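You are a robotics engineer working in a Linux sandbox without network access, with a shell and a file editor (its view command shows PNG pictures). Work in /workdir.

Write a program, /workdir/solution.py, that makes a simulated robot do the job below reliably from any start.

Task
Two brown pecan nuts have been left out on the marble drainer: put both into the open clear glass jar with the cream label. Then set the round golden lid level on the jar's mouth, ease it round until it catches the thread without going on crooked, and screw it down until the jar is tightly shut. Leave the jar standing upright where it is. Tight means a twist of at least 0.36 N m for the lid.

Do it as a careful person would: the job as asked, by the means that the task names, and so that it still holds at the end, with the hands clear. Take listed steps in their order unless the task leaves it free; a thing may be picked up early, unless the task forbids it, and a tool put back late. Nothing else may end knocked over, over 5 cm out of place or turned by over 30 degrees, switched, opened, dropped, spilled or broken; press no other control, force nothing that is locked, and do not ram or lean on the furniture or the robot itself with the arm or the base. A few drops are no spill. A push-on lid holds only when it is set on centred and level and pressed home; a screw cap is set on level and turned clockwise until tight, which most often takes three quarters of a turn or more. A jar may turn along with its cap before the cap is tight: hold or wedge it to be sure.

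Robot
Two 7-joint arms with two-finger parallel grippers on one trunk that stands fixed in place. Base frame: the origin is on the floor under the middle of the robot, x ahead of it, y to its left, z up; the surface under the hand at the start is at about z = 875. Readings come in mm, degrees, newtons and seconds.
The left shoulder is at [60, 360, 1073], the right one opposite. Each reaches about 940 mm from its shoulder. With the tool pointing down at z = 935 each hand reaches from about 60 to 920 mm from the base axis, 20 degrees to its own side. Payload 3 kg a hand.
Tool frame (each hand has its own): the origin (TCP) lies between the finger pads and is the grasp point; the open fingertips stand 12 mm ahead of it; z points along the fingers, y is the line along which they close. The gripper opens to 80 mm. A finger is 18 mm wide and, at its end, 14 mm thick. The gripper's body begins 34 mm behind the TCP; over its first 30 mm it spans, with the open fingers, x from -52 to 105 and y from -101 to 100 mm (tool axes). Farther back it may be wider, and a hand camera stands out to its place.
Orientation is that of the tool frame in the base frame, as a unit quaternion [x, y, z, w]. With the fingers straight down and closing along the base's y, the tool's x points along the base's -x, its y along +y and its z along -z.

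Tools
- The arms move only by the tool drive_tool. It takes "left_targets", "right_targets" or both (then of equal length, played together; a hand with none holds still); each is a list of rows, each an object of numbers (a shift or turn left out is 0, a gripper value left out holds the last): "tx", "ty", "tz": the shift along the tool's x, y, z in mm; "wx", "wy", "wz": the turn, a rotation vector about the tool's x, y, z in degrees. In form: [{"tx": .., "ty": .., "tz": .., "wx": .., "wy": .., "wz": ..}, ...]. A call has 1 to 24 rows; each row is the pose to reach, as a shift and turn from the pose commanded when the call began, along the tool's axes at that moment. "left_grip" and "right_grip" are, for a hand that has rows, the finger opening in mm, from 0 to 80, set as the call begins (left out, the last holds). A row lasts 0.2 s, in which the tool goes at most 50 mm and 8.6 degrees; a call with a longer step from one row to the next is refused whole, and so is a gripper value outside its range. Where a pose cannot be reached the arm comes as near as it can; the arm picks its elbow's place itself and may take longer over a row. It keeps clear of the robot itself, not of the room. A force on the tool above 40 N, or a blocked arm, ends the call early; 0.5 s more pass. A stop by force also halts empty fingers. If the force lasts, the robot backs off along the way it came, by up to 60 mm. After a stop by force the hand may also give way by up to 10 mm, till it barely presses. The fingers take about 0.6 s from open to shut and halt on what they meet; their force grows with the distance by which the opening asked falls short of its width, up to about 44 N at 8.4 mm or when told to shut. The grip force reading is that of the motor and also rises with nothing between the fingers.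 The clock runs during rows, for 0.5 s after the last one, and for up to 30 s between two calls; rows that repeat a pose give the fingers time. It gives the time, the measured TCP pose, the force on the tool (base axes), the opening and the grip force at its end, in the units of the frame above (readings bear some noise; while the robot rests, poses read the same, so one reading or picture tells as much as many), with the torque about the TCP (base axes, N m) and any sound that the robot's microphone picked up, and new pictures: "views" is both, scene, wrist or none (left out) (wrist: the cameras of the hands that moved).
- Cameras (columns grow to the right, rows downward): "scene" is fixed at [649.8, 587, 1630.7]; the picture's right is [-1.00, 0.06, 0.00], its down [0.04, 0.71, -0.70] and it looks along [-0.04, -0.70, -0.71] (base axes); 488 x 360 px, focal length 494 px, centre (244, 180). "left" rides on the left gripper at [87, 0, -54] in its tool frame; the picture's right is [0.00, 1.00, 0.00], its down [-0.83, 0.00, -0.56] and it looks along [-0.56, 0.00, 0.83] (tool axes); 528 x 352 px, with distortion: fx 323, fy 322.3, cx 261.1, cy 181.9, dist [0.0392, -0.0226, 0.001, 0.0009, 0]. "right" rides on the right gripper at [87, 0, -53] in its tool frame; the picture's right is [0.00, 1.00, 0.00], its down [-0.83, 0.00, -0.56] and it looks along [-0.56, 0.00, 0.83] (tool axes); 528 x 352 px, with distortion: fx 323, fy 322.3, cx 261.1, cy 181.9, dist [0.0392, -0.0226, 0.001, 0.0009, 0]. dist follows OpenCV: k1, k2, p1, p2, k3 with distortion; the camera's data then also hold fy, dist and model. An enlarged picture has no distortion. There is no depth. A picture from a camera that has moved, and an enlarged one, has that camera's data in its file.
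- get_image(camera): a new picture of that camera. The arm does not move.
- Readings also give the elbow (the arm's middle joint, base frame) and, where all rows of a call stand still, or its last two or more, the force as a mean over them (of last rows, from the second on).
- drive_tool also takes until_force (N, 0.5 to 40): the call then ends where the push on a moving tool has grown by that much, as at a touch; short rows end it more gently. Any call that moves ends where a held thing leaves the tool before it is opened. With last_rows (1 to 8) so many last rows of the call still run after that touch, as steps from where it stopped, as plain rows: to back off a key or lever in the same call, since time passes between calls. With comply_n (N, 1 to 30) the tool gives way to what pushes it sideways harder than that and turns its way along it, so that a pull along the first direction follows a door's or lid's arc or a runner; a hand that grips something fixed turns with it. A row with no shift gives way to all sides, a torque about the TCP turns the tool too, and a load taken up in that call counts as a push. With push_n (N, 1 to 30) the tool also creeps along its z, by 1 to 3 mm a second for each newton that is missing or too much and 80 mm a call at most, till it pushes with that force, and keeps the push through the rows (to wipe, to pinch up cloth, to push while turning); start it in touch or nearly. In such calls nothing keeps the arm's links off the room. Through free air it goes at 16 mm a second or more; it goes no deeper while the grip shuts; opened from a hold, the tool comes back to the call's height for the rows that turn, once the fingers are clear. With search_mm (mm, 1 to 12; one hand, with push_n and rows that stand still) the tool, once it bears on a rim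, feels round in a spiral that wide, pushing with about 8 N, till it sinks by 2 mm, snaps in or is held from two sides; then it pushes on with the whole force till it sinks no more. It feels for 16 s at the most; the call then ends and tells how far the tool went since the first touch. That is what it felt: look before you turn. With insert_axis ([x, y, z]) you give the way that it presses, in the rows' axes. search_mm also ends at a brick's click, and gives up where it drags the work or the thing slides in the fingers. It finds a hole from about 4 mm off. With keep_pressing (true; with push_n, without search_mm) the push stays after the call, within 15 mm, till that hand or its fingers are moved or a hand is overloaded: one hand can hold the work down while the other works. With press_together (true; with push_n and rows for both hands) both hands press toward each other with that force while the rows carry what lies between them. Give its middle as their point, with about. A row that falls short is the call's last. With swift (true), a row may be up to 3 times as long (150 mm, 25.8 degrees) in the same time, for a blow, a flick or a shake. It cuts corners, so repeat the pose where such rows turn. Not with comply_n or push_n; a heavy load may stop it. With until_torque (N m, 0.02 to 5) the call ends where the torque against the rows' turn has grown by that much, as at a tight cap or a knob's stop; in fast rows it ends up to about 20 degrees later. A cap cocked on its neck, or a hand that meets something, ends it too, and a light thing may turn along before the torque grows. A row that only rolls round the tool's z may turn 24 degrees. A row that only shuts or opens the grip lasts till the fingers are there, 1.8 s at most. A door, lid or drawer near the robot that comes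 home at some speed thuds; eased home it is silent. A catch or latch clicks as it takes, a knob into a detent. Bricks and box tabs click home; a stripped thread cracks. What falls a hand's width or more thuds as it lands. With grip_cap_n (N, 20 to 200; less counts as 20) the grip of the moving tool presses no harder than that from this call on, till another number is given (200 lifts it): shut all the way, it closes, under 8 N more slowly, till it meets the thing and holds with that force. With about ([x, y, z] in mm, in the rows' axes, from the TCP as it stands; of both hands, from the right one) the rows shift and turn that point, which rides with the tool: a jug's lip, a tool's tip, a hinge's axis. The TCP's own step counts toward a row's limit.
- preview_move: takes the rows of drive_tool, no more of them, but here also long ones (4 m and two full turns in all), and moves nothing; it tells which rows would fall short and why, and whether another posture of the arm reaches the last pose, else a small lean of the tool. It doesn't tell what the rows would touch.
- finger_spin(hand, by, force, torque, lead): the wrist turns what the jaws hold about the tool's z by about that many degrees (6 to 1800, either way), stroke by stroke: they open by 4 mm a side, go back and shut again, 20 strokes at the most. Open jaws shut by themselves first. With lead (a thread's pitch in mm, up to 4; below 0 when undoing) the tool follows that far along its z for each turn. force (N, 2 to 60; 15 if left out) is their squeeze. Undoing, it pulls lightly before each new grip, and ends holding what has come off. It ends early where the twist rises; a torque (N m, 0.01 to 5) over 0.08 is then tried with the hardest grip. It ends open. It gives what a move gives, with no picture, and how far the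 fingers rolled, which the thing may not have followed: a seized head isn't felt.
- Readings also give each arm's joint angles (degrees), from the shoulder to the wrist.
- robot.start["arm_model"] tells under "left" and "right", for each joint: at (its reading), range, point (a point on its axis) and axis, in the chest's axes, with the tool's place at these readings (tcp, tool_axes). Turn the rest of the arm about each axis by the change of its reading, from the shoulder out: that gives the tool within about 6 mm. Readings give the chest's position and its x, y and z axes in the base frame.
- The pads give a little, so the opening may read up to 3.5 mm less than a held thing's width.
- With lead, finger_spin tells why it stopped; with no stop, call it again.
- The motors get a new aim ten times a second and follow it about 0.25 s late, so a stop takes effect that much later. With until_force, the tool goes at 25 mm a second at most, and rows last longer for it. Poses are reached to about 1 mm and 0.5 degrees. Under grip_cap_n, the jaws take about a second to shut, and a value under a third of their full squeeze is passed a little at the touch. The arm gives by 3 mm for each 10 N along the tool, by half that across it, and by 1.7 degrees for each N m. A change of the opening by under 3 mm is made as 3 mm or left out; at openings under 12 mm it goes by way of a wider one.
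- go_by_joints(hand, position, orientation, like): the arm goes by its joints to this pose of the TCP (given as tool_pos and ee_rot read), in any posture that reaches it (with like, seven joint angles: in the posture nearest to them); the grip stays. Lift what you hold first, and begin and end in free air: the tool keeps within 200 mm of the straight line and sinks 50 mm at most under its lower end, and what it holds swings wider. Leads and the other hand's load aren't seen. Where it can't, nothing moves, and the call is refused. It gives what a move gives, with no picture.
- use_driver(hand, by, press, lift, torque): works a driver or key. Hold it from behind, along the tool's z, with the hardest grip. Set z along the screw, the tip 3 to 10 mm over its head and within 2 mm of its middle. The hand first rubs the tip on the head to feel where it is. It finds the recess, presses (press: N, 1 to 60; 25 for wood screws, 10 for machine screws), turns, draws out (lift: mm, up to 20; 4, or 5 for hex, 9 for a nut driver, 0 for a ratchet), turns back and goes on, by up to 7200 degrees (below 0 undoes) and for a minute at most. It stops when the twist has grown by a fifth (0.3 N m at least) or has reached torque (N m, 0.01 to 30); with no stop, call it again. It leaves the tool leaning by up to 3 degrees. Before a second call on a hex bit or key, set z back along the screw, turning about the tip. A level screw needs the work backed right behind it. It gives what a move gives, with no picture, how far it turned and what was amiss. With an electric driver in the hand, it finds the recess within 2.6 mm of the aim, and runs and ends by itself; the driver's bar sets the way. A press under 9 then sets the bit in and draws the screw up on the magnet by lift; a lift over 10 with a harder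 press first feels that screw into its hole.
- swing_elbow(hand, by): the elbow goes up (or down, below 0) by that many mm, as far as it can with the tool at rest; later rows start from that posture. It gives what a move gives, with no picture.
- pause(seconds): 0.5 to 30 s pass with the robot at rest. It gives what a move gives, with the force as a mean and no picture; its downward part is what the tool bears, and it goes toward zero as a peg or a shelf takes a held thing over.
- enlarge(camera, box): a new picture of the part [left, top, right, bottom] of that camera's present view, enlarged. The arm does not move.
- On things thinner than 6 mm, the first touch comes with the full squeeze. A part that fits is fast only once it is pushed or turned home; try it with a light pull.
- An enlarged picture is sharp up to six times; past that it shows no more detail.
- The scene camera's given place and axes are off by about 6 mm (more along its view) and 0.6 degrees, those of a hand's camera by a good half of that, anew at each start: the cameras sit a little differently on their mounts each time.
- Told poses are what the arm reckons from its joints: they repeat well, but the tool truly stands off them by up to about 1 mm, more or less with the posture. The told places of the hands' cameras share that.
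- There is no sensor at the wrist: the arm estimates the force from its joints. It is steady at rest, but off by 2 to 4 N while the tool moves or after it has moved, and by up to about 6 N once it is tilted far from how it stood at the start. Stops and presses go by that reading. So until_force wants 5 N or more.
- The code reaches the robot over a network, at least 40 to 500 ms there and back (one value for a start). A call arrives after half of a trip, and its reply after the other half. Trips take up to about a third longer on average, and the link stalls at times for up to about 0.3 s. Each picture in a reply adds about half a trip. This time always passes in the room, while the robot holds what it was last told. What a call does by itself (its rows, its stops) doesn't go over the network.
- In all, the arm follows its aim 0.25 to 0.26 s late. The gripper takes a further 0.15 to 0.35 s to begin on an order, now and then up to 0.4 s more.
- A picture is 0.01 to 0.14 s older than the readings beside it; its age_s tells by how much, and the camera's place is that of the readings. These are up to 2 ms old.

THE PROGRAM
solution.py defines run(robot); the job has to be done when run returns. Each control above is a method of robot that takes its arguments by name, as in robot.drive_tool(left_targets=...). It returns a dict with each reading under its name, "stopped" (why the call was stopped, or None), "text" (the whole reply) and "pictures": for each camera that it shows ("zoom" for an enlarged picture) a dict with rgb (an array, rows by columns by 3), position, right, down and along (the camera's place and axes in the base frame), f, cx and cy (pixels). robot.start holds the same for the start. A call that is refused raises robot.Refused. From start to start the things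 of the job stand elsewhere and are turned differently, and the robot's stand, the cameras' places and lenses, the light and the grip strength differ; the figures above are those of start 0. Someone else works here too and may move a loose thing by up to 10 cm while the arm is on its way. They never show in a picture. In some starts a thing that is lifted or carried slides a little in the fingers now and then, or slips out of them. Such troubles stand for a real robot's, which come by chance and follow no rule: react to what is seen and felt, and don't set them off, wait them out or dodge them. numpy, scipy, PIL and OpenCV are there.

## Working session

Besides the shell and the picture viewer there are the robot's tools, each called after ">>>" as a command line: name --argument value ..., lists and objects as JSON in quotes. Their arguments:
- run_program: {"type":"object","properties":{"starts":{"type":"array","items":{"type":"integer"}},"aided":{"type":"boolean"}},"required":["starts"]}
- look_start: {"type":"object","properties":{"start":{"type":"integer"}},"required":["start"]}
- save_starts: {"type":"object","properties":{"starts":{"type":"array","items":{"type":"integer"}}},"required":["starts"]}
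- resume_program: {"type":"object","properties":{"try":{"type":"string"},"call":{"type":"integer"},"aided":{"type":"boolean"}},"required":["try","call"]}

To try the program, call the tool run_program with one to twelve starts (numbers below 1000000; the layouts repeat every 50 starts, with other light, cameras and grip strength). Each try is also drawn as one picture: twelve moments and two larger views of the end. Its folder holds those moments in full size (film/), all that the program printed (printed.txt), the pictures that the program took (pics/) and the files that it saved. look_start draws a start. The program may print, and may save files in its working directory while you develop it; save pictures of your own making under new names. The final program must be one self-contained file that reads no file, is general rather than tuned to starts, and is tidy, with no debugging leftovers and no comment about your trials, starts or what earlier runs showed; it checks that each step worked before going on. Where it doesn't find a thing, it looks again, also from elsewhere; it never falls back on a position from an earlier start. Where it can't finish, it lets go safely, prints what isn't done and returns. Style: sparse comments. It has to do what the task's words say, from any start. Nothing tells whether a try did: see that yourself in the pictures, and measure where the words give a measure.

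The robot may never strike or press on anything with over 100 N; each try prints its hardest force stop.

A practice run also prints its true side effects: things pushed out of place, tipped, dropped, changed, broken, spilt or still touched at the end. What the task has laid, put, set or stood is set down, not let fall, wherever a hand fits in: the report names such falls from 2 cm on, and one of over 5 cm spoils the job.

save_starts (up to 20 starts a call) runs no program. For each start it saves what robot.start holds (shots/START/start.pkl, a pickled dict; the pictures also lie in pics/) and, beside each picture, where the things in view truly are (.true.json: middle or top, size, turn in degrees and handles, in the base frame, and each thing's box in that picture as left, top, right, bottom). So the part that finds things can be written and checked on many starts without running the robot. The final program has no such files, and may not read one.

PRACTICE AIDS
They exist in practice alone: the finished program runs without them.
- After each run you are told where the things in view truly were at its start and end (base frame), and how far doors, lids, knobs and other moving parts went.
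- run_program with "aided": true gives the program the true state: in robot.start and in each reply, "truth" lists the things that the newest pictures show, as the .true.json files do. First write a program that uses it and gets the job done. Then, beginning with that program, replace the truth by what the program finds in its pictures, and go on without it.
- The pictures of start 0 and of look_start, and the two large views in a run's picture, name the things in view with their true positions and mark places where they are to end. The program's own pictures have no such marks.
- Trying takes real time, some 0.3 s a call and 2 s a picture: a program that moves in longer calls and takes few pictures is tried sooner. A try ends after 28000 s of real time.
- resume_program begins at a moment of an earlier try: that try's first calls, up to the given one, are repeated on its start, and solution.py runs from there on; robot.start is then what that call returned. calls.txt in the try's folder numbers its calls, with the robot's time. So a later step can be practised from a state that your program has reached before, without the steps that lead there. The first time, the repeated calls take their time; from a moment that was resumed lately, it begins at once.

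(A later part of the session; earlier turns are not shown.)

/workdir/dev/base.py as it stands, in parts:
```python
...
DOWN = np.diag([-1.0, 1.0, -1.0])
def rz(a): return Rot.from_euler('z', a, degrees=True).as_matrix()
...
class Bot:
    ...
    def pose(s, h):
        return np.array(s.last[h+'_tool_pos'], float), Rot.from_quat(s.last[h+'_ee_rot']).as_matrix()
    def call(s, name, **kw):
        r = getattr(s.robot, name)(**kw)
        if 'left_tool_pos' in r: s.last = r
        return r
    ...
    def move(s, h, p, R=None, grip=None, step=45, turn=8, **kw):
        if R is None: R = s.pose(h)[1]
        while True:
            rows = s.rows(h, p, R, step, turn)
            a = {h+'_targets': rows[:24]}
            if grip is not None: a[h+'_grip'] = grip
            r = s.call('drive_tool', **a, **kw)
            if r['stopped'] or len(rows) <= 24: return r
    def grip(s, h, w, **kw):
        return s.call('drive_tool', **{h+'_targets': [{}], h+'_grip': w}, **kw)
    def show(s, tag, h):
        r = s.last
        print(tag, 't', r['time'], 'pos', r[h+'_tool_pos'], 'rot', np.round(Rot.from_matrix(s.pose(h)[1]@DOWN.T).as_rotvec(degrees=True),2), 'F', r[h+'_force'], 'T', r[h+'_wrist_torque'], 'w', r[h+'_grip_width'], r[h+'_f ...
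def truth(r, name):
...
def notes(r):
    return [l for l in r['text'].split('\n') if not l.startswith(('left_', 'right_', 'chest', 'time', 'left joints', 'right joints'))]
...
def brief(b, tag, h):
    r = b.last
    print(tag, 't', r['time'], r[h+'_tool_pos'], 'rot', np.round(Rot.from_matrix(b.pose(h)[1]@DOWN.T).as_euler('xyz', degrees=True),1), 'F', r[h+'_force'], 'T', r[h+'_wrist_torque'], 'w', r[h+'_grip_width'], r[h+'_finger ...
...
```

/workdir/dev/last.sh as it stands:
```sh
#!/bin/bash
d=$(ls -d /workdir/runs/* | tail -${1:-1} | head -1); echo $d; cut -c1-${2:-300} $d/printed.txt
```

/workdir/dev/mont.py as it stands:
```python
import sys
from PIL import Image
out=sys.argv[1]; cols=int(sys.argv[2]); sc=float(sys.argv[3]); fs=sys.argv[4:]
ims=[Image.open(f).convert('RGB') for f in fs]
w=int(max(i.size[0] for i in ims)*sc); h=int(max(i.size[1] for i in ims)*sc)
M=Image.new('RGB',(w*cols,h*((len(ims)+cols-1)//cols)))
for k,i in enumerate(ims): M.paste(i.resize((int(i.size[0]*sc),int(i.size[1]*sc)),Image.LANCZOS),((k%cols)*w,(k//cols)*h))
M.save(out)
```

```bash
cd /workdir; cat > dev/kin.py <<'E'
import numpy as np, pickle
from scipy.spatial.transform import Rotation as Rot
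from scipy.optimize import least_squares
np.set_printoptions(suppress=True, linewidth=200)
st = pickle.load(open('/workdir/shots/0/start.pkl','rb'))
def fk(h, q):
    m = st['arm_model'][h]; R = np.eye(3); t = np.zeros(3); pts = []
    for a, p, q0, qi in zip(m['axis'], m['point'], m['at'], q):
        p = np.array(p); pts.append(R@p+t)
        Q = Rot.from_rotvec(np.array(a)/np.linalg.norm(a)*np.radians(qi-q0)).as_matrix()
        t = t + R@(p-Q@p); R = R@Q
    c = np.array([0,0,1073.])
    return R@np.array(m['tcp'])+t+c, R@np.array(m['tool_axes']).T, np.array(pts)+c
def ik(h, p, R, q0):
    lo, hi = np.array(st['arm_model'][h]['range']).T
    def f(q):
        a, B, _ = fk(h, q)
        return np.r_[a-p, 200*Rot.from_matrix(B@R.T).as_rotvec(), 0.3*((q-(lo+hi)/2)/(hi-lo)*2)**3, 0.002*(q-q0)]
    s = least_squares(f, np.clip(q0, lo+1, hi-1), bounds=(lo, hi))
    return s.x, np.linalg.norm(s.fun[:6])
def side(psi):
    z = np.array([np.cos(np.radians(psi)), np.sin(np.radians(psi)), 0]); x = np.array([0,0,1.])
    return np.c_[x, np.cross(z, x), z]
if __name__ == '__main__':
    rng = np.random.default_rng(0)
    for psi in (0, -30, -60, -90):
      for J in ([440,-150],[440,150],[520,0],[600,-150],[600,150]):
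        R = side(psi); p = np.r_[J, 938]-12*R[:,2]
        sols = []
        for q0 in ([20,0,20,130,100,70,-100],[20,0,20,130,-100,70,60],[20,0,20,130,0,-10,0],[20,0,20,130,100,70,60],[20,0,20,130,-100,70,-100]):
            q, e = ik('left', p, R, np.array(q0,float))
            if e < 0.5 and not any(np.abs(q-s).max()<25 for s in sols): sols.append(q)
        for q in sols:
            P = fk('left', q)[2]
            print(psi, J, q.round(), 'elbow', P[3].round(), 'wrist', P[4].round())
E
python3 dev/kin.py
```

```text
0 [440, -150] [  58.   31.   14.  120. -111.   86.  -30.] elbow [ 166.  154. 1303.] wrist [ 221. -105. 1014.]
0 [440, 150] [-64.  86.  59. 170. 153. 107. -81.] elbow [ 264.  614. 1051.] wrist [221. 237. 952.]
0 [440, 150] [  29.    3.   21.  166. -129.   84.   -9.] elbow [ 126.  289. 1385.] wrist [ 221.  164. 1025.]
0 [440, 150] [ 118.  -82. -119.  170.  157.  109.  -77.] elbow [ 275.  606. 1077.] wrist [221. 236. 958.]
0 [520, 0] [-34.  96.  72. 143. 164. 111. -84.] elbow [ 362.  470. 1014.] wrist [301.  87. 948.]
0 [520, 0] [  46.   20.    8.  138. -125.   79.  -20.] elbow [ 180.  220. 1343.] wrist [ 301.   30. 1021.]
0 [600, -150] [  56.   39.   -1.  103. -118.   69.  -32.] elbow [ 208.  142. 1266.] wrist [ 381. -103. 1012.]
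0 [600, 150] [-62.  88.  71. 147. 164.  87. -78.] elbow [ 279.  602. 1055.] wrist [381. 236. 956.]
0 [600, 150] [  37.   16.   -6.  144. -147.   72.  -10.] elbow [ 195.  267. 1355.] wrist [ 381.  165. 1025.]
-30 [440, -150] [-23.  95.  74. 136. 164.  85. -82.] elbow [ 379.  411. 1024.] wrist [294.  35. 950.]
-30 [440, -150] [  59.   22.    3.  133. -146.   69.  -15.] elbow [ 155.  191. 1336.] wrist [ 262.  -21. 1023.]
-30 [440, 150] [-82.  65.  72. 168. 149.  59. -57.] elbow [ 177.  644. 1183.] wrist [287. 323. 986.]
-30 [440, 150] [ 137.   58.  -74.  170. -153.   66.   52.] elbow [ -91.  111. 1221.] wrist [216. 200. 992.]
-30 [440, 150] [ -42.  -62.  108.  169. -152.   64.   55.] elbow [-104.  108. 1201.] wrist [214. 197. 988.]
-30 [440, 150] [ 102.  -49. -103.  170.  153.   67.  -43.] elbow [ 191.  589. 1265.] wrist [ 280.  312. 1002.]
-30 [520, 0] [-48.  76.  72. 145. 164.  68. -67.] elbow [ 328.  539. 1124.] wrist [371. 179. 973.]
-30 [520, 0] [  78.   18.  -34.  145. -164.   68.    4.] elbow [ 139.  212. 1353.] wrist [ 327.  104. 1026.]
-30 [600, -150] [-25.  99.  79. 113. 164.  61. -83.] elbow [ 376.  415. 1010.] wrist [454.  35. 949.]
-30 [600, -150] [  65.   35.  -18.  112. -156.   54.   -4.] elbow [ 189.  151. 1288.] wrist [ 413.  -36. 1026.]
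-30 [600, 150] [-60.  47.  69. 143. 154.  56. -32.] elbow [ 253.  539. 1266.] wrist [ 434.  300. 1013.]
-30 [600, 150] [ 108.   77.  -72.  146. -164.   69.   67.] elbow [  40.   38. 1121.] wrist [370. 189. 972.]
-30 [600, 150] [ -9.  16.  25. 146. 164.  69.  -1.] elbow [ 220.  350. 1357.] wrist [ 411.  261. 1026.]
-60 [440, -150] [-20.  52.  66. 133. 158.  53. -35.] elbow [ 339.  380. 1242.] wrist [ 375.   65. 1010.]
-60 [440, -150] [ 134.   82.  -73.  135. -164.   62.   70.] elbow [-104.   78. 1096.] wrist [259.  -2. 969.]
-60 [440, 150] [ -2.   3.   8. 165. 125.  83.   9.] elbow [ 160.  352. 1384.] wrist [ 318.  333. 1025.]
-60 [440, 150] [ 118.   84.  -61.  170. -157.  113.   78.] elbow [ -23.   44. 1069.] wrist [256. 297. 957.]
-60 [440, 150] [ -64.  -80.  117.  170. -162.  114.   74.] elbow [ -10.   42. 1094.] wrist [257. 297. 963.]
-60 [520, 0] [-25.  27.  52. 141. 140.  61.  -3.] elbow [ 258.  383. 1331.] wrist [ 414.  192. 1026.]
-60 [520, 0] [ 120.   89.  -71.  146. -164.   87.   79.] elbow [ -32.   47. 1051.] wrist [336. 146. 955.]
-60 [520, 0] [  5.  18.  23. 142. 144.  69.   7.] elbow [ 225.  315. 1351.] wrist [ 402.  184. 1025.]
-60 [600, -150] [ -7.  49.  51. 108. 145.  43. -12.] elbow [ 340.  332. 1239.] wrist [ 506.   49. 1024.]
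-60 [600, 150] [-14.  21.  19. 137. 120.  72.  16.] elbow [ 246.  380. 1341.] wrist [ 469.  327. 1023.]
-60 [600, 150] [  93.   96.  -72.  143. -164.  112.   83.] elbow [ 121.   44. 1015.] wrist [415. 296. 948.]
-90 [440, -150] [  2.  32.  39. 127. 118.  59.  13.] elbow [ 279.  300. 1308.] wrist [ 420.   69. 1024.]
-90 [440, -150] [ 122.   99.  -75.  134. -164.  104.   85.] elbow [ -36.   56. 1002.] wrist [352.  69. 946.]
-90 [440, -150] [ -22.   88.   60.  117.  -86.  -28. -194.] elbow [ 381.  410. 1043.] wrist [419.  69. 853.]
-90 [440, 150] [ -3.  14.   1. 148.  88.  90.  18.] elbow [ 214.  366. 1361.] wrist [ 413.  369. 1022.]
-90 [440, 150] [  92.   99.  -66.  155. -158.  156.   86.] elbow [126.  51. 990.] wrist [352. 369. 944.]
-90 [520, 0] [  0.  25.  19. 130. 103.  76.  23.] elbow [ 266.  332. 1325.] wrist [ 485.  219. 1019.]
-90 [520, 0] [-32.  39.  53. 129.  91.  57.  21.] elbow [ 295.  429. 1289.] wrist [ 488.  219. 1020.]
-90 [520, 0] [ -40.   95.   71.   99. -158.  -33. -125.] elbow [ 350.  499. 1019.] wrist [592. 219. 888.]
-90 [600, -150] [  9.  44.  26. 100. 104.  59.  31.] elbow [ 324.  282. 1249.] wrist [ 555.   69. 1014.]
-90 [600, -150] [-11.  57.  53. 100.  88.  43.  29.] elbow [ 358.  349. 1205.] wrist [ 557.   69. 1015.]
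-90 [600, 150] [ -5.  30.   4. 119.  88.  89.  30.] elbow [ 291.  373. 1304.] wrist [ 556.  369. 1014.]
-90 [600, 150] [-35.  37.  37. 120.  76.  74.  32.] elbow [ 287.  456. 1287.] wrist [ 553.  369. 1013.]
```

```bash
cd /workdir; cat >> dev/base.py <<'E'
SIDE = np.array([[0,0,1.],[0,-1,0],[1,0,0]])
def quat(R): return [float(v) for v in Rot.from_matrix(R).as_quat()]
E
cat > dev/e6.py <<'E'
def run(robot):
    b = Bot(robot)
    J = np.array(truth(robot.start, 'biscuit jar')[0]['centre'])
    L = np.array(truth(robot.start, 'lid')[0]['centre'])
    g, h = 'left', 'right'
    r = b.call('go_by_joints', hand=g, position=[J[0]-110, J[1]+100, 1100], orientation=quat(SIDE), like=[46,20,8,138,-125,79,-20]); b.show('side', g); print(notes(r))
    b.move(g, [J[0]-90, J[1], 1000], SIDE); b.show('side', g)
    b.move(g, [J[0]-90, J[1], 938], SIDE, views='both'); b.show('side', g)
    b.move(g, [J[0]-40, J[1], 938], SIDE, views='wrist'); b.show('side', g)
    b.move(g, [J[0]-26, J[1], 938], SIDE); brief(b, 'side', g)
    for d in (22, 19, 16, 13, 10, 8):
        b.move(g, [J[0]-d, J[1], 938], SIDE, step=1); brief(b, 'in', g)
    b.grip(g, 0, views='both'); brief(b, 'grip', g)
    R = rz(180) @ DOWN
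    b.move(h, [L[0]-80, L[1]-80, 1150], rz(90)@DOWN, grip=80)
    b.move(h, [L[0], L[1], 1050], R, views='wrist')
    b.move(h, [L[0], L[1], 930], R)
    b.move(h, [L[0], L[1], 890], R, step=15); brief(b, 'at lid', h)
    b.grip(h, 0, grip_cap_n=200); brief(b, 'grip', h)
    if b.last['right_grip_width'] < 60: return
    r = b.move(h, [L[0], L[1], 1030], R); brief(b, 'lift', h)
    J = np.array(truth(r, 'biscuit jar')[0]['centre'])
    R = rz(220) @ DOWN
    r = b.move(h, [J[0], J[1], 1030], R); brief(b, 'over', h)
    r = b.move(h, [J[0], J[1], 1005], R, views='both'); brief(b, 'over', h)
    robot.get_image(camera=g)
    r = b.move(h, [J[0], J[1], 1005], R); brief(b, 'over', h)
    r = b.move(h, [J[0], J[1], 975], R, until_force=6, step=2, views='both'); brief(b, 'on', h)
    robot.get_image(camera=g)
E
cat dev/base.py dev/e6.py > solution.py
```

```text
(no output)
```

>>> run_program --starts '[5]' --aided true

```text
start 5: the program ran to its end; ended at 35 s after 24 calls; force stops 0; side effects: biscuit jar is still touched; biscuit jar/cap is still touched; picture: runs/009_start5/film.png
truly, at the start (base frame, mm): pecan nut middle [585.0, -258.0, 887.0], turned 177.0 degrees; biscuit jar middle [545.0, -76.0, 929.0], turned 46.0 degrees; pecan nut middle [685.0, 156.0, 887.0], turned -135.0 degrees; spare wall tap middle [789.0, 6.0, 1162.0], turned to 0.0 degrees (shut 0.0, open 120.0); sink tap middle [744.0, -562.0, 1176.0], turned to 0.0 degrees (shut 0.0, open 120.0); lid middle [650.0, -70.0, 882.0], turned -90.0 degrees; dish sponge middle [798.0, 135.0, 913.0]
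truly, at the end (base frame, mm): pecan nut middle [585.0, -258.0, 887.0], turned 177.0 degrees; biscuit jar middle [545.0, -76.0, 929.0], turned 46.0 degrees; pecan nut middle [685.0, 156.0, 887.0], turned -135.0 degrees; lid middle [545.0, -76.0, 982.0], turned -50.0 degrees; blue sink cloth middle [805.0, -117.0, 877.0], its own corners [[766.0, 18.0, 876.0], [746.0, -240.0, 876.0], [750.0, -241.0, 878.0], [776.0, 15.0, 881.0]], 51% lying open; spare wall tap middle [789.0, 6.0, 1162.0], turned to 0.0 degrees (shut 0.0, open 120.0); dish soap bottle middle [854.0, 21.0, 967.0], turned -80.0 degrees; dish sponge middle [798.0, 135.0, 913.0]; sponge caddy middle [805.0, 125.0, 896.0], turned -86.0 degrees
truly, parts that move: spare wall tap turns from 0 (shut) to 120 (open) degrees: 0 at the start, 0 to 0 on the way, 0 at the end; sink tap turns from 0 (shut) to 120 (open) degrees: 0 at the start, 0 to 0 on the way, 0 at the end
, [545.0, -76.0, 929.0], 46.0, 0)] []
in t 11.8 [529.5, -76.2, 938.1] rot [180.  90.   0.] F [-3.9, 2.2, 2.0] T [-0.41, -0.11, 0.07] w 80.1 0.1 [('lid', [650.0, -70.0, 882.0], -90.0, 0), ('bis', [545.0, -76.0, 929.0], 46.0, 0)] []
in t 12.9 [531.7, -75.6, 937.8] rot [180.  90.   0.] F [-4.5, 1.8, 2.5] T [-0.34, -0.21, 0.16] w 80.1 0.1 [('lid', [650.0, -70.0, 882.0], -90.0, 0), ('bis', [545.0, -76.0, 929.0], 46.0, 0)] []
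in t 14.4 [534.7, -76.6, 938.2] rot [-179.8   90.     0. ] F [-3.9, 1.5, 3.5] T [-0.31, 0.21, 0.24] w 80.1 0.1 [('lid', [650.0, -70.0, 882.0], -90.0, 0), ('bis', [545.0, -76.0, 929.0], 46.0, 0)] []
in t 15.6 [537.0, -76.0, 938.1] rot [180.  90.   0.] F [-3.6, 1.7, 3.3] T [-0.45, 0.19, 0.25] w 80.1 0.0 [('lid', [650.0, -70.0, 882.0], -90.0, 0), ('bis', [545.0, -76.0, 929.0], 46.0, 0)] []
grip t 17.1 [536.9, -76.1, 938.1] rot [-90.   89.9  90. ] F [-3.4, 2.0, 3.6] T [-0.34, 0.12, 0.26] w 76.8 29.2 [('lid', [650.0, -70.0, 882.0], -90.0, 0), ('bis', [545.0, -76.0, 929.0], 46.0, 0)] []
at lid t 25.4 [650.0, -70.5, 889.0] rot [ -0.1   0.  180. ] F [0.3, -0.4, 0.8] T [0.18, 0.12, 0.09] w 80.1 0.1 [('lid', [650.0, -70.0, 882.0], -90.0, 0), ('bis', [545.0, -76.0, 929.0], 46.0, 0)] []
grip t 27.1 [649.9, -70.7, 889.5] rot [ -0.1   0.  180. ] F [0.1, -0.3, 1.0] T [0.14, 0.09, 0.05] w 67.3 28.3 [('lid', [650.0, -71.0, 883.0], -90.0, 0), ('bis', [545.0, -76.0, 929.0], 46.0, 0)] []
lift t 28.4 [649.6, -69.0, 1030.1] rot [   0.2    0.1 -180. ] F [-0.1, -1.2, -0.1] T [0.21, 0.2, 0.03] w 67.3 29.3 [('lid', [650.0, -69.0, 1023.0], -90.0, 0), ('bis', [545.0, -76.0, 929.0], 46.0, 0)] []
over t 30.2 [546.2, -76.2, 1029.8] rot [   0.2   -0.2 -139.9] F [1.8, -0.8, 2.0] T [0.18, 0.3, 0.12] w 67.3 29.5 [('lid', [546.0, -76.0, 1023.0], -50.0, 0), ('bis', [545.0, -76.0, 929.0], 46.0, 0)] []
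over t 31.0 [544.4, -76.2, 1005.5] rot [  -0.2    0.2 -140. ] F [1.2, 0.0, 0.9] T [0.04, 0.16, 0.22] w 67.3 28.8 [('lid', [545.0, -76.0, 999.0], -50.0, 0), ('bis', [545.0, -76.0, 929.0], 46.0, 0)] []
over t 31.9 [545.0, -75.8, 1004.3] rot [  -0.2    0.1 -140. ] F [0.8, 0.2, 0.7] T [0.0, 0.12, 0.24] w 67.3 28.4 [('lid', [545.0, -76.0, 997.0], -50.0, 0), ('bis', [545.0, -76.0, 929.0], 46.0, 0)] []
on t 34.4 [545.2, -75.3, 989.1] rot [   0.    -0.3 -140. ] F [0.1, -0.2, 1.4] T [0.11, 0.11, 0.14] w 67.3 28.4 [('lid', [545.0, -76.0, 982.0], -50.0, 0), ('bis', [545.0, -76.0, 929.0], 46.0, 0)] ['stopped in row 10 (right hand): the force on the tool changed by as much as was asked; the']
```

```bash
cd /workdir; dev/last.sh 1 260 | head -15; d=$(ls -d runs/* | tail -1); cat $d/calls.txt | tr '\n' ';'; python3 dev/mont.py /tmp/a.png 4 0.9 $(ls $d/pics/*.png | grep -v 000_)
```

```text
/workdir/runs/009_start5
side t 3.6 pos [434.7, 24.1, 1100.3] rot [ 127.38   -0.18 -127.02] F [-1.4, 2.5, 2.3] T [-0.16, -0.07, 0.06] w 80.1 0.1 J [56.6, -12.9, 2.6, 150.8, -113.7, 69.6, -37.3] stop None
[]
side t 5.0 pos [454.6, -75.5, 998.9] rot [ 127.2     0.18 -127.2 ] F [-2.5, 2.8, 1.3] T [-0.23, -0.18, 0.03] w 80.1 0.1 J [58.5, 15.0, 6.1, 133.0, -112.6, 78.0, -30.0] stop None
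side t 5.9 pos [455.3, -76.0, 938.8] rot [ 127.28    0.   -127.28] F [-2.2, 2.5, 1.7] T [-0.16, -0.05, 0.17] w 80.1 0.0 J [58.9, 23.7, 6.1, 130.9, -114.2, 81.3, -24.3] stop None
side t 6.9 pos [504.8, -75.7, 938.1] rot [ 127.28    0.   -127.28] F [-2.6, 1.8, 0.0] T [-0.31, -0.33, 0.19] w 80.1 0.1 J [57.7, 26.2, 1.6, 126.1, -118.1, 76.7, -24.6] stop None
side t 7.7 [518.9, -76.6, 936.9] rot [  0.   89.9 180. ] F [-3.8, 3.4, 1.8] T [-0.31, -0.1, 0.08] w 80.1 0.0 [('lid', [650.0, -70.0, 882.0], -90.0, 0), ('bis', [545.0, -76.0, 929.0], 46.0, 0)] []
in t 9.2 [523.3, -75.6, 938.6] rot [180.  90.   0.] F [-2.2, 1.6, 1.8] T [-0.32, 0.0, 0.22] w 80.1 0.0 [('lid', [650.0, -70.0, 882.0], -90.0, 0), ('bis', [545.0, -76.0, 929.0], 46.0, 0)] []
in t 10.4 [526.0, -76.4, 937.7] rot [180.  90.   0.] F [-2.5, 1.7, 2.8] T [-0.38, 0.06, 0.18] w 80.1 0.0 [('lid', [650.0, -70.0, 882.0], -90.0, 0), ('bis', [545.0, -76.0, 929.0], 46.0, 0)] []
in t 11.8 [529.5, -76.2, 938.1] rot [180.  90.   0.] F [-3.9, 2.2, 2.0] T [-0.41, -0.11, 0.07] w 80.1 0.1 [('lid', [650.0, -70.0, 882.0], -90.0, 0), ('bis', [545.0, -76.0, 929.0], 46.0, 0)] []
in t 12.9 [531.7, -75.6, 937.8] rot [180.  90.   0.] F [-4.5, 1.8, 2.5] T [-0.34, -0.21, 0.16] w 80.1 0.1 [('lid', [650.0, -70.0, 882.0], -90.0, 0), ('bis', [545.0, -76.0, 929.0], 46.0, 0)] []
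in t 14.4 [534.7, -76.6, 938.2] rot [-179.8   90.     0. ] F [-3.9, 1.5, 3.5] T [-0.31, 0.21, 0.24] w 80.1 0.1 [('lid', [650.0, -70.0, 882.0], -90.0, 0), ('bis', [545.0, -76.0, 929.0], 46.0, 0)] []
in t 15.6 [537.0, -76.0, 938.1] rot [180.  90.   0.] F [-3.6, 1.7, 3.3] T [-0.45, 0.19, 0.25] w 80.1 0.0 [('lid', [650.0, -70.0, 882.0], -90.0, 0), ('bis', [545.0, -76.0, 929.0], 46.0, 0)] []
1 3.6 s go_by_joints;2 5.0 s drive_tool;3 5.9 s drive_tool;4 6.9 s drive_tool;5 7.7 s drive_tool;6 9.2 s drive_tool;7 10.4 s drive_tool;8 11.8 s drive_tool;9 12.9 s drive_tool;10 14.4 s drive_tool;11 15.6 s drive_tool;12 17.1 s drive_tool;13 20.1 s drive_tool;14 23.0 s drive_tool;15 24.2 s drive_tool;16 25.4 s drive_tool;17 27.1 s drive_tool;18 28.4 s drive_tool;19 30.2 s drive_tool;20 31.0 s drive_tool;21 31.1 s get_image;22 31.9 s drive_tool;23 34.4 s drive_tool;24 34.5 s get_image;
```

View /tmp/a.png

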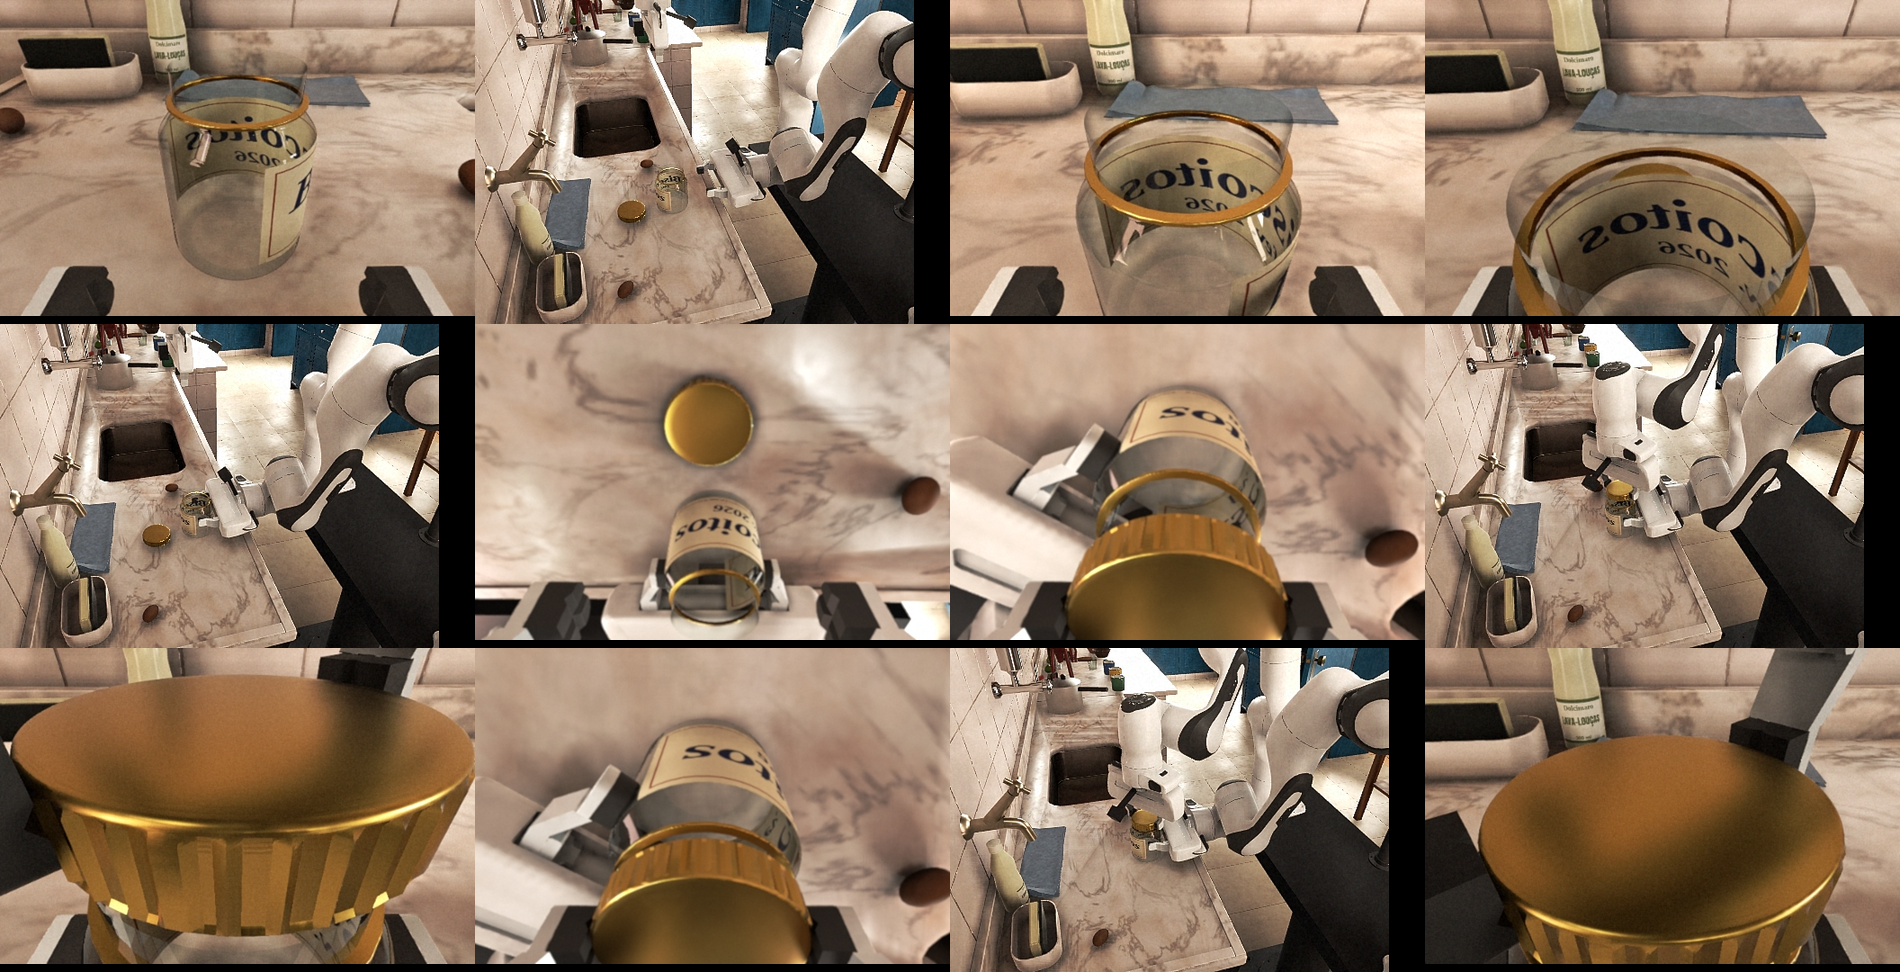

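```bash
cd /workdir; cat > dev/e7.py <<'E'
def run(robot):
    b = Bot(robot); h = 'right'; g = 'left'
    def log(tag):
        r = b.last
        l = truth(r, 'lid')[0]; j = truth(r, 'biscuit jar')[0]
        R = b.pose(h)[1]; yaw = np.degrees(np.arctan2(-R[1,0], -R[0,0])) % 360
        print(tag, r[h+'_tool_pos'], 'yaw %.1f' % yaw, 'F', r[h+'_force'], 'Tz', r[h+'_wrist_torque'][2], 'gT', r[g+'_wrist_torque'][2], 'gF', r[g+'_force'], 'w', r[h+'_grip_width'], r[g+'_grip_width'],
          'lid', l['centre'][2], l['tilt'], 'rel', (l['yaw']-j['yaw']) % 360, 'jar', j['centre'][:2], j['yaw'], j['tilt'], [n[:100] for n in notes(r)])
    for s in range(3):
        for k in range(2):
            b.call('drive_tool', right_targets=[{'wz': 5*i} for i in range(1, 9)], push_n=6, until_torque=0.6); log('turn')
        b.grip(h, 80); log('open')
        b.call('drive_tool', right_targets=[{'wz': -20*i} for i in range(1, 5)]); log('back')
        b.grip(h, 0); log('shut')
    for k in range(20):
        b.call('drive_tool', right_targets=[{'wz': 2*i} for i in range(1, 3)]); log('turn')
        if abs(b.last['right_wrist_torque'][2]) > 2.5: break
E
cat dev/base.py dev/e7.py > solution.py
```

```text
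(no output)
```

>>> resume_program --try "009_start5" --call 24 --aided true

```text
start 5: the program ran to its end; ended at 82 s after 35 calls; force stops 0; side effects: biscuit jar is still touched; biscuit jar/cap is still touched; picture: runs/010_start5/film.png
truly, at the start (base frame, mm): pecan nut middle [585.0, -258.0, 887.0], turned 177.0 degrees; biscuit jar middle [545.0, -76.0, 929.0], turned 46.0 degrees; pecan nut middle [685.0, 156.0, 887.0], turned -135.0 degrees; spare wall tap middle [789.0, 6.0, 1162.0], turned to 0.0 degrees (shut 0.0, open 120.0); sink tap middle [744.0, -562.0, 1176.0], turned to 0.0 degrees (shut 0.0, open 120.0); lid middle [650.0, -70.0, 882.0], turned -90.0 degrees; dish sponge middle [798.0, 135.0, 913.0]
truly, at the end (base frame, mm): biscuit jar middle [544.0, -75.0, 929.0], turned 42.0 degrees; pecan nut middle [685.0, 156.0, 887.0], turned -135.0 degrees; lid middle [544.0, -75.0, 979.0], turned 35.0 degrees; blue sink cloth middle [805.0, -117.0, 877.0], its own corners [[766.0, 18.0, 876.0], [746.0, -240.0, 876.0], [750.0, -241.0, 878.0], [776.0, 15.0, 881.0]], 51% lying open; spare wall tap middle [789.0, 6.0, 1162.0], turned to 0.0 degrees (shut 0.0, open 120.0); dish soap bottle middle [854.0, 21.0, 967.0], turned -80.0 degrees; dish sponge middle [798.0, 135.0, 913.0]; sponge caddy middle [805.0, 125.0, 896.0], turned -86.0 degrees
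truly, parts that move: spare wall tap turns from 0 (shut) to 120 (open) degrees: 0 at the start, 0 to 0 on the way, 0 at the end; sink tap turns from 0 (shut) to 120 (open) degrees: 0 at the start, 0 to 0 on the way, 0 at the end
 []
turn [545.0, -75.8, 978.6] yaw 201.0 F [0.3, -1.5, 0.7] Tz 0.39 gT -0.42 gF [-4.0, 2.6, 2.1] w 67.3 76.8 lid 979.0 0 rel 6.0 jar [545.0, -76.0] 45.0 0 []
turn [545.1, -75.8, 978.6] yaw 197.0 F [-0.1, -0.4, 0.4] Tz 0.59 gT -0.5 gF [-3.9, 2.7, 2.2] w 67.3 76.8 lid 979.0 0 rel 2.0 jar [545.0, -76.0] 45.0 0 []
turn [545.0, -75.9, 979.0] yaw 192.9 F [0.6, -1.3, 0.2] Tz 0.67 gT -0.59 gF [-4.4, 3.3, 3.6] w 67.3 76.8 lid 980.0 0 rel 358.0 jar [545.0, -76.0] 45.0 0 []
turn [545.0, -75.8, 978.5] yaw 189.3 F [0.3, -0.9, 0.2] Tz 0.57 gT -0.55 gF [-4.0, 3.1, 2.5] w 67.3 76.8 lid 979.0 0 rel 354.0 jar [545.0, -76.0] 45.0 0 []
turn [544.7, -75.8, 978.4] yaw 186.1 F [0.2, -1.7, -0.2] Tz 1.35 gT -1.06 gF [-2.9, 3.9, 3.3] w 67.3 77.0 lid 979.0 0 rel 354.0 jar [545.0, -76.0] 42.0 0 []
turn [545.0, -76.1, 979.1] yaw 181.6 F [-0.1, -1.8, 0.1] Tz 0.95 gT -0.79 gF [-2.5, 4.0, 3.5] w 67.7 76.8 lid 979.0 0 rel 353.0 jar [545.0, -76.0] 43.0 0 []
turn [545.1, -76.2, 979.2] yaw 177.3 F [-0.1, -0.5, 0.0] Tz 0.73 gT -0.64 gF [-2.2, 3.1, 3.1] w 67.7 76.8 lid 979.0 0 rel 354.0 jar [545.0, -76.0] 43.0 0 []
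turn [545.2, -76.2, 979.5] yaw 173.0 F [-0.6, -0.9, 0.3] Tz 0.56 gT -0.47 gF [-2.1, 3.0, 2.8] w 67.3 76.8 lid 979.0 0 rel 354.0 jar [545.0, -76.0] 43.0 0 []
turn [545.5, -76.2, 979.4] yaw 169.0 F [-0.1, -1.2, 1.1] Tz 0.63 gT -0.47 gF [-2.4, 3.2, 2.9] w 67.2 76.8 lid 979.0 0 rel 354.0 jar [545.0, -76.0] 43.0 0 []
turn [544.7, -76.4, 979.4] yaw 166.6 F [1.9, -2.6, 1.4] Tz 1.48 gT -1.45 gF [-2.0, 4.6, 2.1] w 67.3 76.8 lid 979.0 0 rel 353.0 jar [544.0, -76.0] 42.0 0 []
turn [545.3, -76.3, 979.4] yaw 162.3 F [0.1, -2.8, 2.0] Tz 1.49 gT -1.25 gF [-2.4, 4.6, 1.6] w 67.7 76.8 lid 979.0 0 rel 353.0 jar [544.0, -76.0] 42.0 0 []
turn [544.7, -76.3, 979.4] yaw 157.6 F [0.4, -1.8, 1.4] Tz 1.19 gT -0.89 gF [-1.2, 3.4, 2.5] w 67.3 76.8 lid 979.0 0 rel 354.0 jar [545.0, -76.0] 42.0 0 []
turn [544.8, -76.3, 979.3] yaw 153.3 F [0.5, -1.4, 0.5] Tz 0.85 gT -0.64 gF [-2.2, 3.1, 2.6] w 67.7 76.8 lid 979.0 0 rel 353.0 jar [545.0, -76.0] 43.0 0 []
turn [545.1, -76.0, 979.3] yaw 149.0 F [0.6, -2.7, 0.4] Tz 0.7 gT -0.47 gF [-2.8, 3.5, 2.5] w 67.7 76.8 lid 979.0 0 rel 354.0 jar [545.0, -76.0] 43.0 0 []
turn [545.9, -77.0, 979.6] yaw 145.4 F [3.0, -2.2, 0.7] Tz 0.86 gT -0.69 gF [-4.2, 5.0, 2.1] w 67.7 76.8 lid 979.0 0 rel 353.0 jar [544.0, -76.0] 43.0 0 []
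turn [545.7, -76.5, 979.6] yaw 142.2 F [0.2, -5.7, 3.1] Tz 1.33 gT -1.17 gF [-3.2, 6.3, 2.4] w 67.7 76.8 lid 979.0 0 rel 353.0 jar [544.0, -75.0] 42.0 0 []
```

```bash
cd /workdir; dev/last.sh 1 260 | head -28
```

```text
/workdir/runs/010_start5
turn [545.2, -75.6, 988.4] yaw 180.1 F [-1.4, -2.5, 7.9] Tz 0.2 gT 0.11 gF [-3.1, 2.4, 1.7] w 67.3 76.8 lid 982.0 0 rel 224.0 jar [545.0, -76.0] 46.0 0 []
turn [545.1, -76.0, 988.0] yaw 140.1 F [-1.1, -1.7, 6.1] Tz 0.2 gT 0.14 gF [-3.1, 2.4, 1.7] w 67.3 76.8 lid 981.0 0 rel 184.0 jar [545.0, -76.0] 46.0 0 []
open [545.1, -76.1, 987.9] yaw 140.2 F [0.4, -1.1, 2.1] Tz 0.17 gT 0.19 gF [-3.5, 2.2, 1.6] w 80.1 76.8 lid 981.0 0 rel 184.0 jar [545.0, -76.0] 46.0 0 []
back [544.9, -75.7, 986.2] yaw 220.2 F [0.4, -0.3, 0.1] Tz 0.1 gT 0.2 gF [-3.7, 2.6, 1.6] w 80.1 76.8 lid 981.0 0 rel 184.0 jar [545.0, -76.0] 46.0 0 []
shut [544.8, -75.6, 985.9] yaw 220.1 F [0.4, 0.2, 0.3] Tz 0.1 gT 0.2 gF [-3.5, 2.1, 1.6] w 67.3 76.8 lid 981.0 0 rel 184.0 jar [545.0, -76.0] 46.0 0 []
turn [544.8, -75.4, 985.5] yaw 179.9 F [-0.5, -2.2, 4.9] Tz 0.17 gT 0.14 gF [-3.1, 2.7, 1.6] w 67.3 76.8 lid 981.0 0 rel 144.0 jar [545.0, -76.0] 46.0 0 []
turn [544.9, -75.5, 985.1] yaw 140.1 F [-0.8, -1.8, 7.7] Tz 0.21 gT 0.04 gF [-3.3, 3.1, 2.3] w 67.3 76.8 lid 980.0 0 rel 104.0 jar [545.0, -76.0] 46.0 0 []
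open [544.9, -75.7, 985.1] yaw 140.1 F [1.7, -1.0, 1.6] Tz 0.18 gT 0.13 gF [-3.6, 2.7, 2.1] w 80.1 76.8 lid 980.0 0 rel 104.0 jar [545.0, -76.0] 46.0 0 []
back [545.0, -76.3, 982.2] yaw 220.2 F [-0.1, -0.9, 0.2] Tz 0.11 gT 0.15 gF [-3.7, 2.8, 2.0] w 80.1 76.8 lid 980.0 0 rel 104.0 jar [545.0, -76.0] 46.0 0 []
shut [544.8, -75.7, 982.1] yaw 219.9 F [-0.1, -0.9, 0.7] Tz 0.16 gT 0.03 gF [-3.7, 2.8, 2.1] w 67.7 76.8 lid 980.0 0 rel 104.0 jar [545.0, -76.0] 46.0 0 []
turn [544.8, -75.7, 981.6] yaw 180.2 F [-2.3, -2.0, 7.0] Tz 0.12 gT -0.08 gF [-3.2, 3.4, 2.1] w 67.7 76.8 lid 980.0 0 rel 64.0 jar [545.0, -76.0] 46.0 0 []
turn [544.7, -75.6, 981.2] yaw 140.1 F [-1.0, -1.1, 4.6] Tz 0.09 gT -0.06 gF [-3.4, 3.5, 2.1] w 67.7 76.8 lid 979.0 0 rel 24.0 jar [545.0, -76.0] 46.0 0 []
open [544.7, -75.7, 981.1] yaw 140.1 F [0.0, -0.5, 0.4] Tz 0.04 gT 0.0 gF [-3.8, 3.3, 2.1] w 79.6 76.8 lid 979.0 0 rel 24.0 jar [545.0, -76.0] 46.0 0 []
back [545.5, -76.4, 978.6] yaw 220.2 F [-0.6, -0.8, 0.8] Tz 0.0 gT 0.0 gF [-3.9, 3.1, 2.1] w 79.6 76.8 lid 979.0 0 rel 24.0 jar [545.0, -76.0] 46.0 0 []
shut [544.9, -75.6, 978.7] yaw 220.0 F [-0.9, -0.1, 0.7] Tz -0.02 gT 0.01 gF [-4.1, 2.2, 1.9] w 67.3 76.8 lid 979.0 0 rel 24.0 jar [545.0, -76.0] 46.0 0 []
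turn [545.0, -75.5, 978.6] yaw 216.4 F [-0.3, -0.6, 0.6] Tz 0.07 gT -0.06 gF [-4.1, 2.5, 1.9] w 67.3 76.8 lid 979.0 0 rel 20.0 jar [545.0, -76.0] 46.0 0 []
turn [545.0, -75.4, 978.6] yaw 212.5 F [-0.4, -1.1, 0.5] Tz 0.24 gT -0.15 gF [-4.0, 3.2, 2.0] w 67.3 76.8 lid 979.0 0 rel 16.0 jar [545.0, -76.0] 46.0 0 []
turn [544.9, -75.7, 978.6] yaw 208.4 F [0.7, -1.2, 0.9] Tz 0.21 gT -0.23 gF [-4.0, 1.9, 1.7] w 67.3 76.8 lid 979.0 0 rel 13.0 jar [545.0, -76.0] 45.0 0 []
turn [545.0, -75.7, 978.6] yaw 204.7 F [0.8, -0.8, 0.8] Tz 0.31 gT -0.32 gF [-4.4, 2.7, 1.9] w 67.3 76.8 lid 979.0 0 rel 9.0 jar [545.0, -76.0] 45.0 0 []
turn [545.0, -75.8, 978.6] yaw 201.0 F [0.3, -1.5, 0.7] Tz 0.39 gT -0.42 gF [-4.0, 2.6, 2.1] w 67.3 76.8 lid 979.0 0 rel 6.0 jar [545.0, -76.0] 45.0 0 []
turn [545.1, -75.8, 978.6] yaw 197.0 F [-0.1, -0.4, 0.4] Tz 0.59 gT -0.5 gF [-3.9, 2.7, 2.2] w 67.3 76.8 lid 979.0 0 rel 2.0 jar [545.0, -76.0] 45.0 0 []
turn [545.0, -75.9, 979.0] yaw 192.9 F [0.6, -1.3, 0.2] Tz 0.67 gT -0.59 gF [-4.4, 3.3, 3.6] w 67.3 76.8 lid 980.0 0 rel 358.0 jar [545.0, -76.0] 45.0 0 []
turn [545.0, -75.8, 978.5] yaw 189.3 F [0.3, -0.9, 0.2] Tz 0.57 gT -0.55 gF [-4.0, 3.1, 2.5] w 67.3 76.8 lid 979.0 0 rel 354.0 jar [545.0, -76.0] 45.0 0 []
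turn [544.7, -75.8, 978.4] yaw 186.1 F [0.2, -1.7, -0.2] Tz 1.35 gT -1.06 gF [-2.9, 3.9, 3.3] w 67.3 77.0 lid 979.0 0 rel 354.0 jar [545.0, -76.0] 42.0 0 []
turn [545.0, -76.1, 979.1] yaw 181.6 F [-0.1, -1.8, 0.1] Tz 0.95 gT -0.79 gF [-2.5, 4.0, 3.5] w 67.7 76.8 lid 979.0 0 rel 353.0 jar [545.0, -76.0] 43.0 0 []
turn [545.1, -76.2, 979.2] yaw 177.3 F [-0.1, -0.5, 0.0] Tz 0.73 gT -0.64 gF [-2.2, 3.1, 3.1] w 67.7 76.8 lid 979.0 0 rel 354.0 jar [545.0, -76.0] 43.0 0 []
turn [545.2, -76.2, 979.5] yaw 173.0 F [-0.6, -0.9, 0.3] Tz 0.56 gT -0.47 gF [-2.1, 3.0, 2.8] w 67.3 76.8 lid 979.0 0 rel 354.0 jar [545.0, -76.0] 43.0 0 []
```

```bash
cd /workdir; cat >> dev/base.py <<'E'
def slog(b, tag, h='right', g='left'):
    r = b.last
    l = truth(r, 'lid')[0]; j = truth(r, 'biscuit jar')[0]
    R = b.pose(h)[1]; yaw = np.degrees(np.arctan2(-R[1,0], -R[0,0])) % 360
    print(tag, r[h+'_tool_pos'], 'y%.0f' % yaw, 'F', r[h+'_force'], 'T', r[h+'_wrist_torque'], 'gT', r[g+'_wrist_torque'][2], 
          'lid', l['centre'], l['tilt'], 'rel', (l['yaw']-j['yaw']) % 360, 'jt', j['tilt'], [n[:60] for n in notes(r)])
E
cat > dev/e8.py <<'E'
def run(robot):
    b = Bot(robot); h = 'right'; g = 'left'
    J = np.array([545, -76.])
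    def back(yaw):
        z = truth(b.last, 'lid')[0]['centre'][2]
        b.grip(h, 80); b.move(h, [*J, z+6], rz(yaw)@DOWN); b.grip(h, 0)
    back(140)
    for s in range(5):
        for k in range(2):
            b.call('drive_tool', right_targets=[{'wz': -5*i} for i in range(1, 9)], push_n=5); slog(b, 'ccw')
        if s < 4: back(140)
    for s in range(5):
        for k in range(2):
            b.call('drive_tool', right_targets=[{'wz': 5*i} for i in range(1, 9)], push_n=5); slog(b, 'cw')
        back(220)
E
cat dev/base.py dev/e8.py > solution.py
```

```text
(no output)
```

>>> resume_program --try "009_start5" --call 24 --aided true

```text
start 5: the program ran to its end; ended at 147 s after 50 calls; force stops 2, the hardest at 52 N; side effects: biscuit jar was pushed out of place; biscuit jar is still touched; biscuit jar/cap is still touched; picture: runs/011_start5/film.png
truly, at the start (base frame, mm): pecan nut middle [585.0, -258.0, 887.0], turned 177.0 degrees; biscuit jar middle [545.0, -76.0, 929.0], turned 46.0 degrees; pecan nut middle [685.0, 156.0, 887.0], turned -135.0 degrees; spare wall tap middle [789.0, 6.0, 1162.0], turned to 0.0 degrees (shut 0.0, open 120.0); sink tap middle [744.0, -562.0, 1176.0], turned to 0.0 degrees (shut 0.0, open 120.0); lid middle [650.0, -70.0, 882.0], turned -90.0 degrees; dish sponge middle [798.0, 135.0, 913.0]
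truly, at the end (base frame, mm): pecan nut middle [585.0, -258.0, 887.0], turned 177.0 degrees; biscuit jar middle [533.0, -75.0, 941.0], turned 22.0 degrees; pecan nut middle [685.0, 156.0, 887.0], turned -135.0 degrees; lid middle [510.0, -83.0, 985.0], turned 75.0 degrees; blue sink cloth middle [805.0, -117.0, 877.0], its own corners [[766.0, 18.0, 876.0], [746.0, -240.0, 876.0], [750.0, -241.0, 878.0], [776.0, 15.0, 881.0]], 51% lying open; spare wall tap middle [789.0, 6.0, 1162.0], turned to 0.0 degrees (shut 0.0, open 120.0); dish soap bottle middle [854.0, 21.0, 967.0], turned -80.0 degrees; dish sponge middle [798.0, 135.0, 913.0]; sponge caddy middle [805.0, 125.0, 896.0], turned -86.0 degrees
truly, parts that move: spare wall tap turns from 0 (shut) to 120 (open) degrees: 0 at the start, 0 to 0 on the way, 0 at the end; sink tap turns from 0 (shut) to 120 (open) degrees: 0 at the start, 0 to 0 on the way, 0 at the end
, 32.4, 5.9] T [-2.77, 0.68, -4.55] gT 3.83 lid [545.0, -59.0, 996.0] 10 rel 310.0 jt 14 ['stops so far: 1, the hardest at 52 N']
ccw [544.0, -74.3, 1013.3] y181 F [0.2, 0.0, 2.4] T [0.21, 0.06, -0.04] gT 0.08 lid [555.0, -69.0, 985.0] 21 rel 301.0 jt 21 ['stops so far: 2, the hardest at 52 N']
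ccw [545.4, -74.5, 1011.8] y221 F [0.9, 2.2, 5.2] T [0.06, 0.2, -0.01] gT 0.1 lid [552.0, -71.0, 986.0] 19 rel 311.0 jt 19 ['stops so far: 2, the hardest at 52 N']
ccw [544.4, -75.2, 992.4] y180 F [2.5, 1.6, 7.8] T [0.32, -0.06, -0.17] gT 0.3 lid [550.0, -75.0, 987.0] 17 rel 320.0 jt 17 ['stops so far: 2, the hardest at 52 N']
ccw [544.0, -75.8, 993.2] y220 F [2.3, 0.8, 7.0] T [-0.01, 0.16, 0.06] gT 0.21 lid [549.0, -72.0, 989.0] 16 rel 0.0 jt 14 ['stops so far: 2, the hardest at 52 N']
cw [543.2, -75.6, 991.5] y180 F [-0.8, 2.0, 1.9] T [0.05, 0.01, -0.06] gT 0.21 lid [550.0, -76.0, 988.0] 17 rel 321.0 jt 15 ['stops so far: 2, the hardest at 52 N']
cw [542.2, -75.3, 988.5] y141 F [-1.7, 4.9, 3.0] T [-0.68, 0.55, 0.36] gT -0.25 lid [547.0, -79.0, 985.0] 14 rel 282.0 jt 14 ['stops so far: 2, the hardest at 52 N']
cw [547.7, -78.1, 990.2] y180 F [2.4, 2.5, 3.6] T [-0.58, 0.17, 0.39] gT -0.16 lid [549.0, -78.0, 985.0] 17 rel 241.0 jt 17 ['stops so far: 2, the hardest at 52 N']
cw [545.7, -77.7, 989.7] y140 F [-2.2, 4.3, 4.7] T [-0.83, 0.73, 0.28] gT -0.05 lid [547.0, -78.0, 985.0] 14 rel 202.0 jt 14 ['stops so far: 2, the hardest at 52 N']
cw [547.2, -77.3, 989.8] y179 F [0.6, -0.8, 4.5] T [-0.74, -0.16, 0.39] gT 0.0 lid [548.0, -77.0, 984.0] 16 rel 165.0 jt 16 ['stops so far: 2, the hardest at 52 N']
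cw [545.3, -76.6, 989.5] y139 F [-2.8, 0.5, 5.5] T [-0.76, 0.75, 0.46] gT 0.01 lid [546.0, -77.0, 984.0] 12 rel 126.0 jt 12 ['stops so far: 2, the hardest at 52 N']
cw [547.8, -76.8, 988.4] y180 F [2.4, -0.1, 4.6] T [-0.64, 0.19, 0.21] gT -0.02 lid [547.0, -77.0, 983.0] 15 rel 86.0 jt 15 ['stops so far: 2, the hardest at 52 N']
cw [546.5, -77.2, 987.4] y141 F [-1.8, -1.9, 5.6] T [-0.57, 0.37, 0.88] gT -0.56 lid [546.0, -77.0, 983.0] 14 rel 52.0 jt 14 ['stops so far: 2, the hardest at 52 N']
cw [546.7, -74.8, 989.4] y180 F [2.3, -0.1, 5.9] T [0.09, 0.16, 0.82] gT -0.59 lid [537.0, -75.0, 983.0] 5 rel 47.0 jt 5 ['stops so far: 2, the hardest at 52 N']
cw [551.5, -84.6, 991.6] y138 F [1.8, -1.1, 0.9] T [-0.15, 0.2, 0.15] gT 0.29 lid [515.0, -58.0, 982.0] 25 rel 47.0 jt 25 ['stops so far: 2, the hardest at 52 N', 'stopped in row 8 (right hand): the held thing left the tool;']
```

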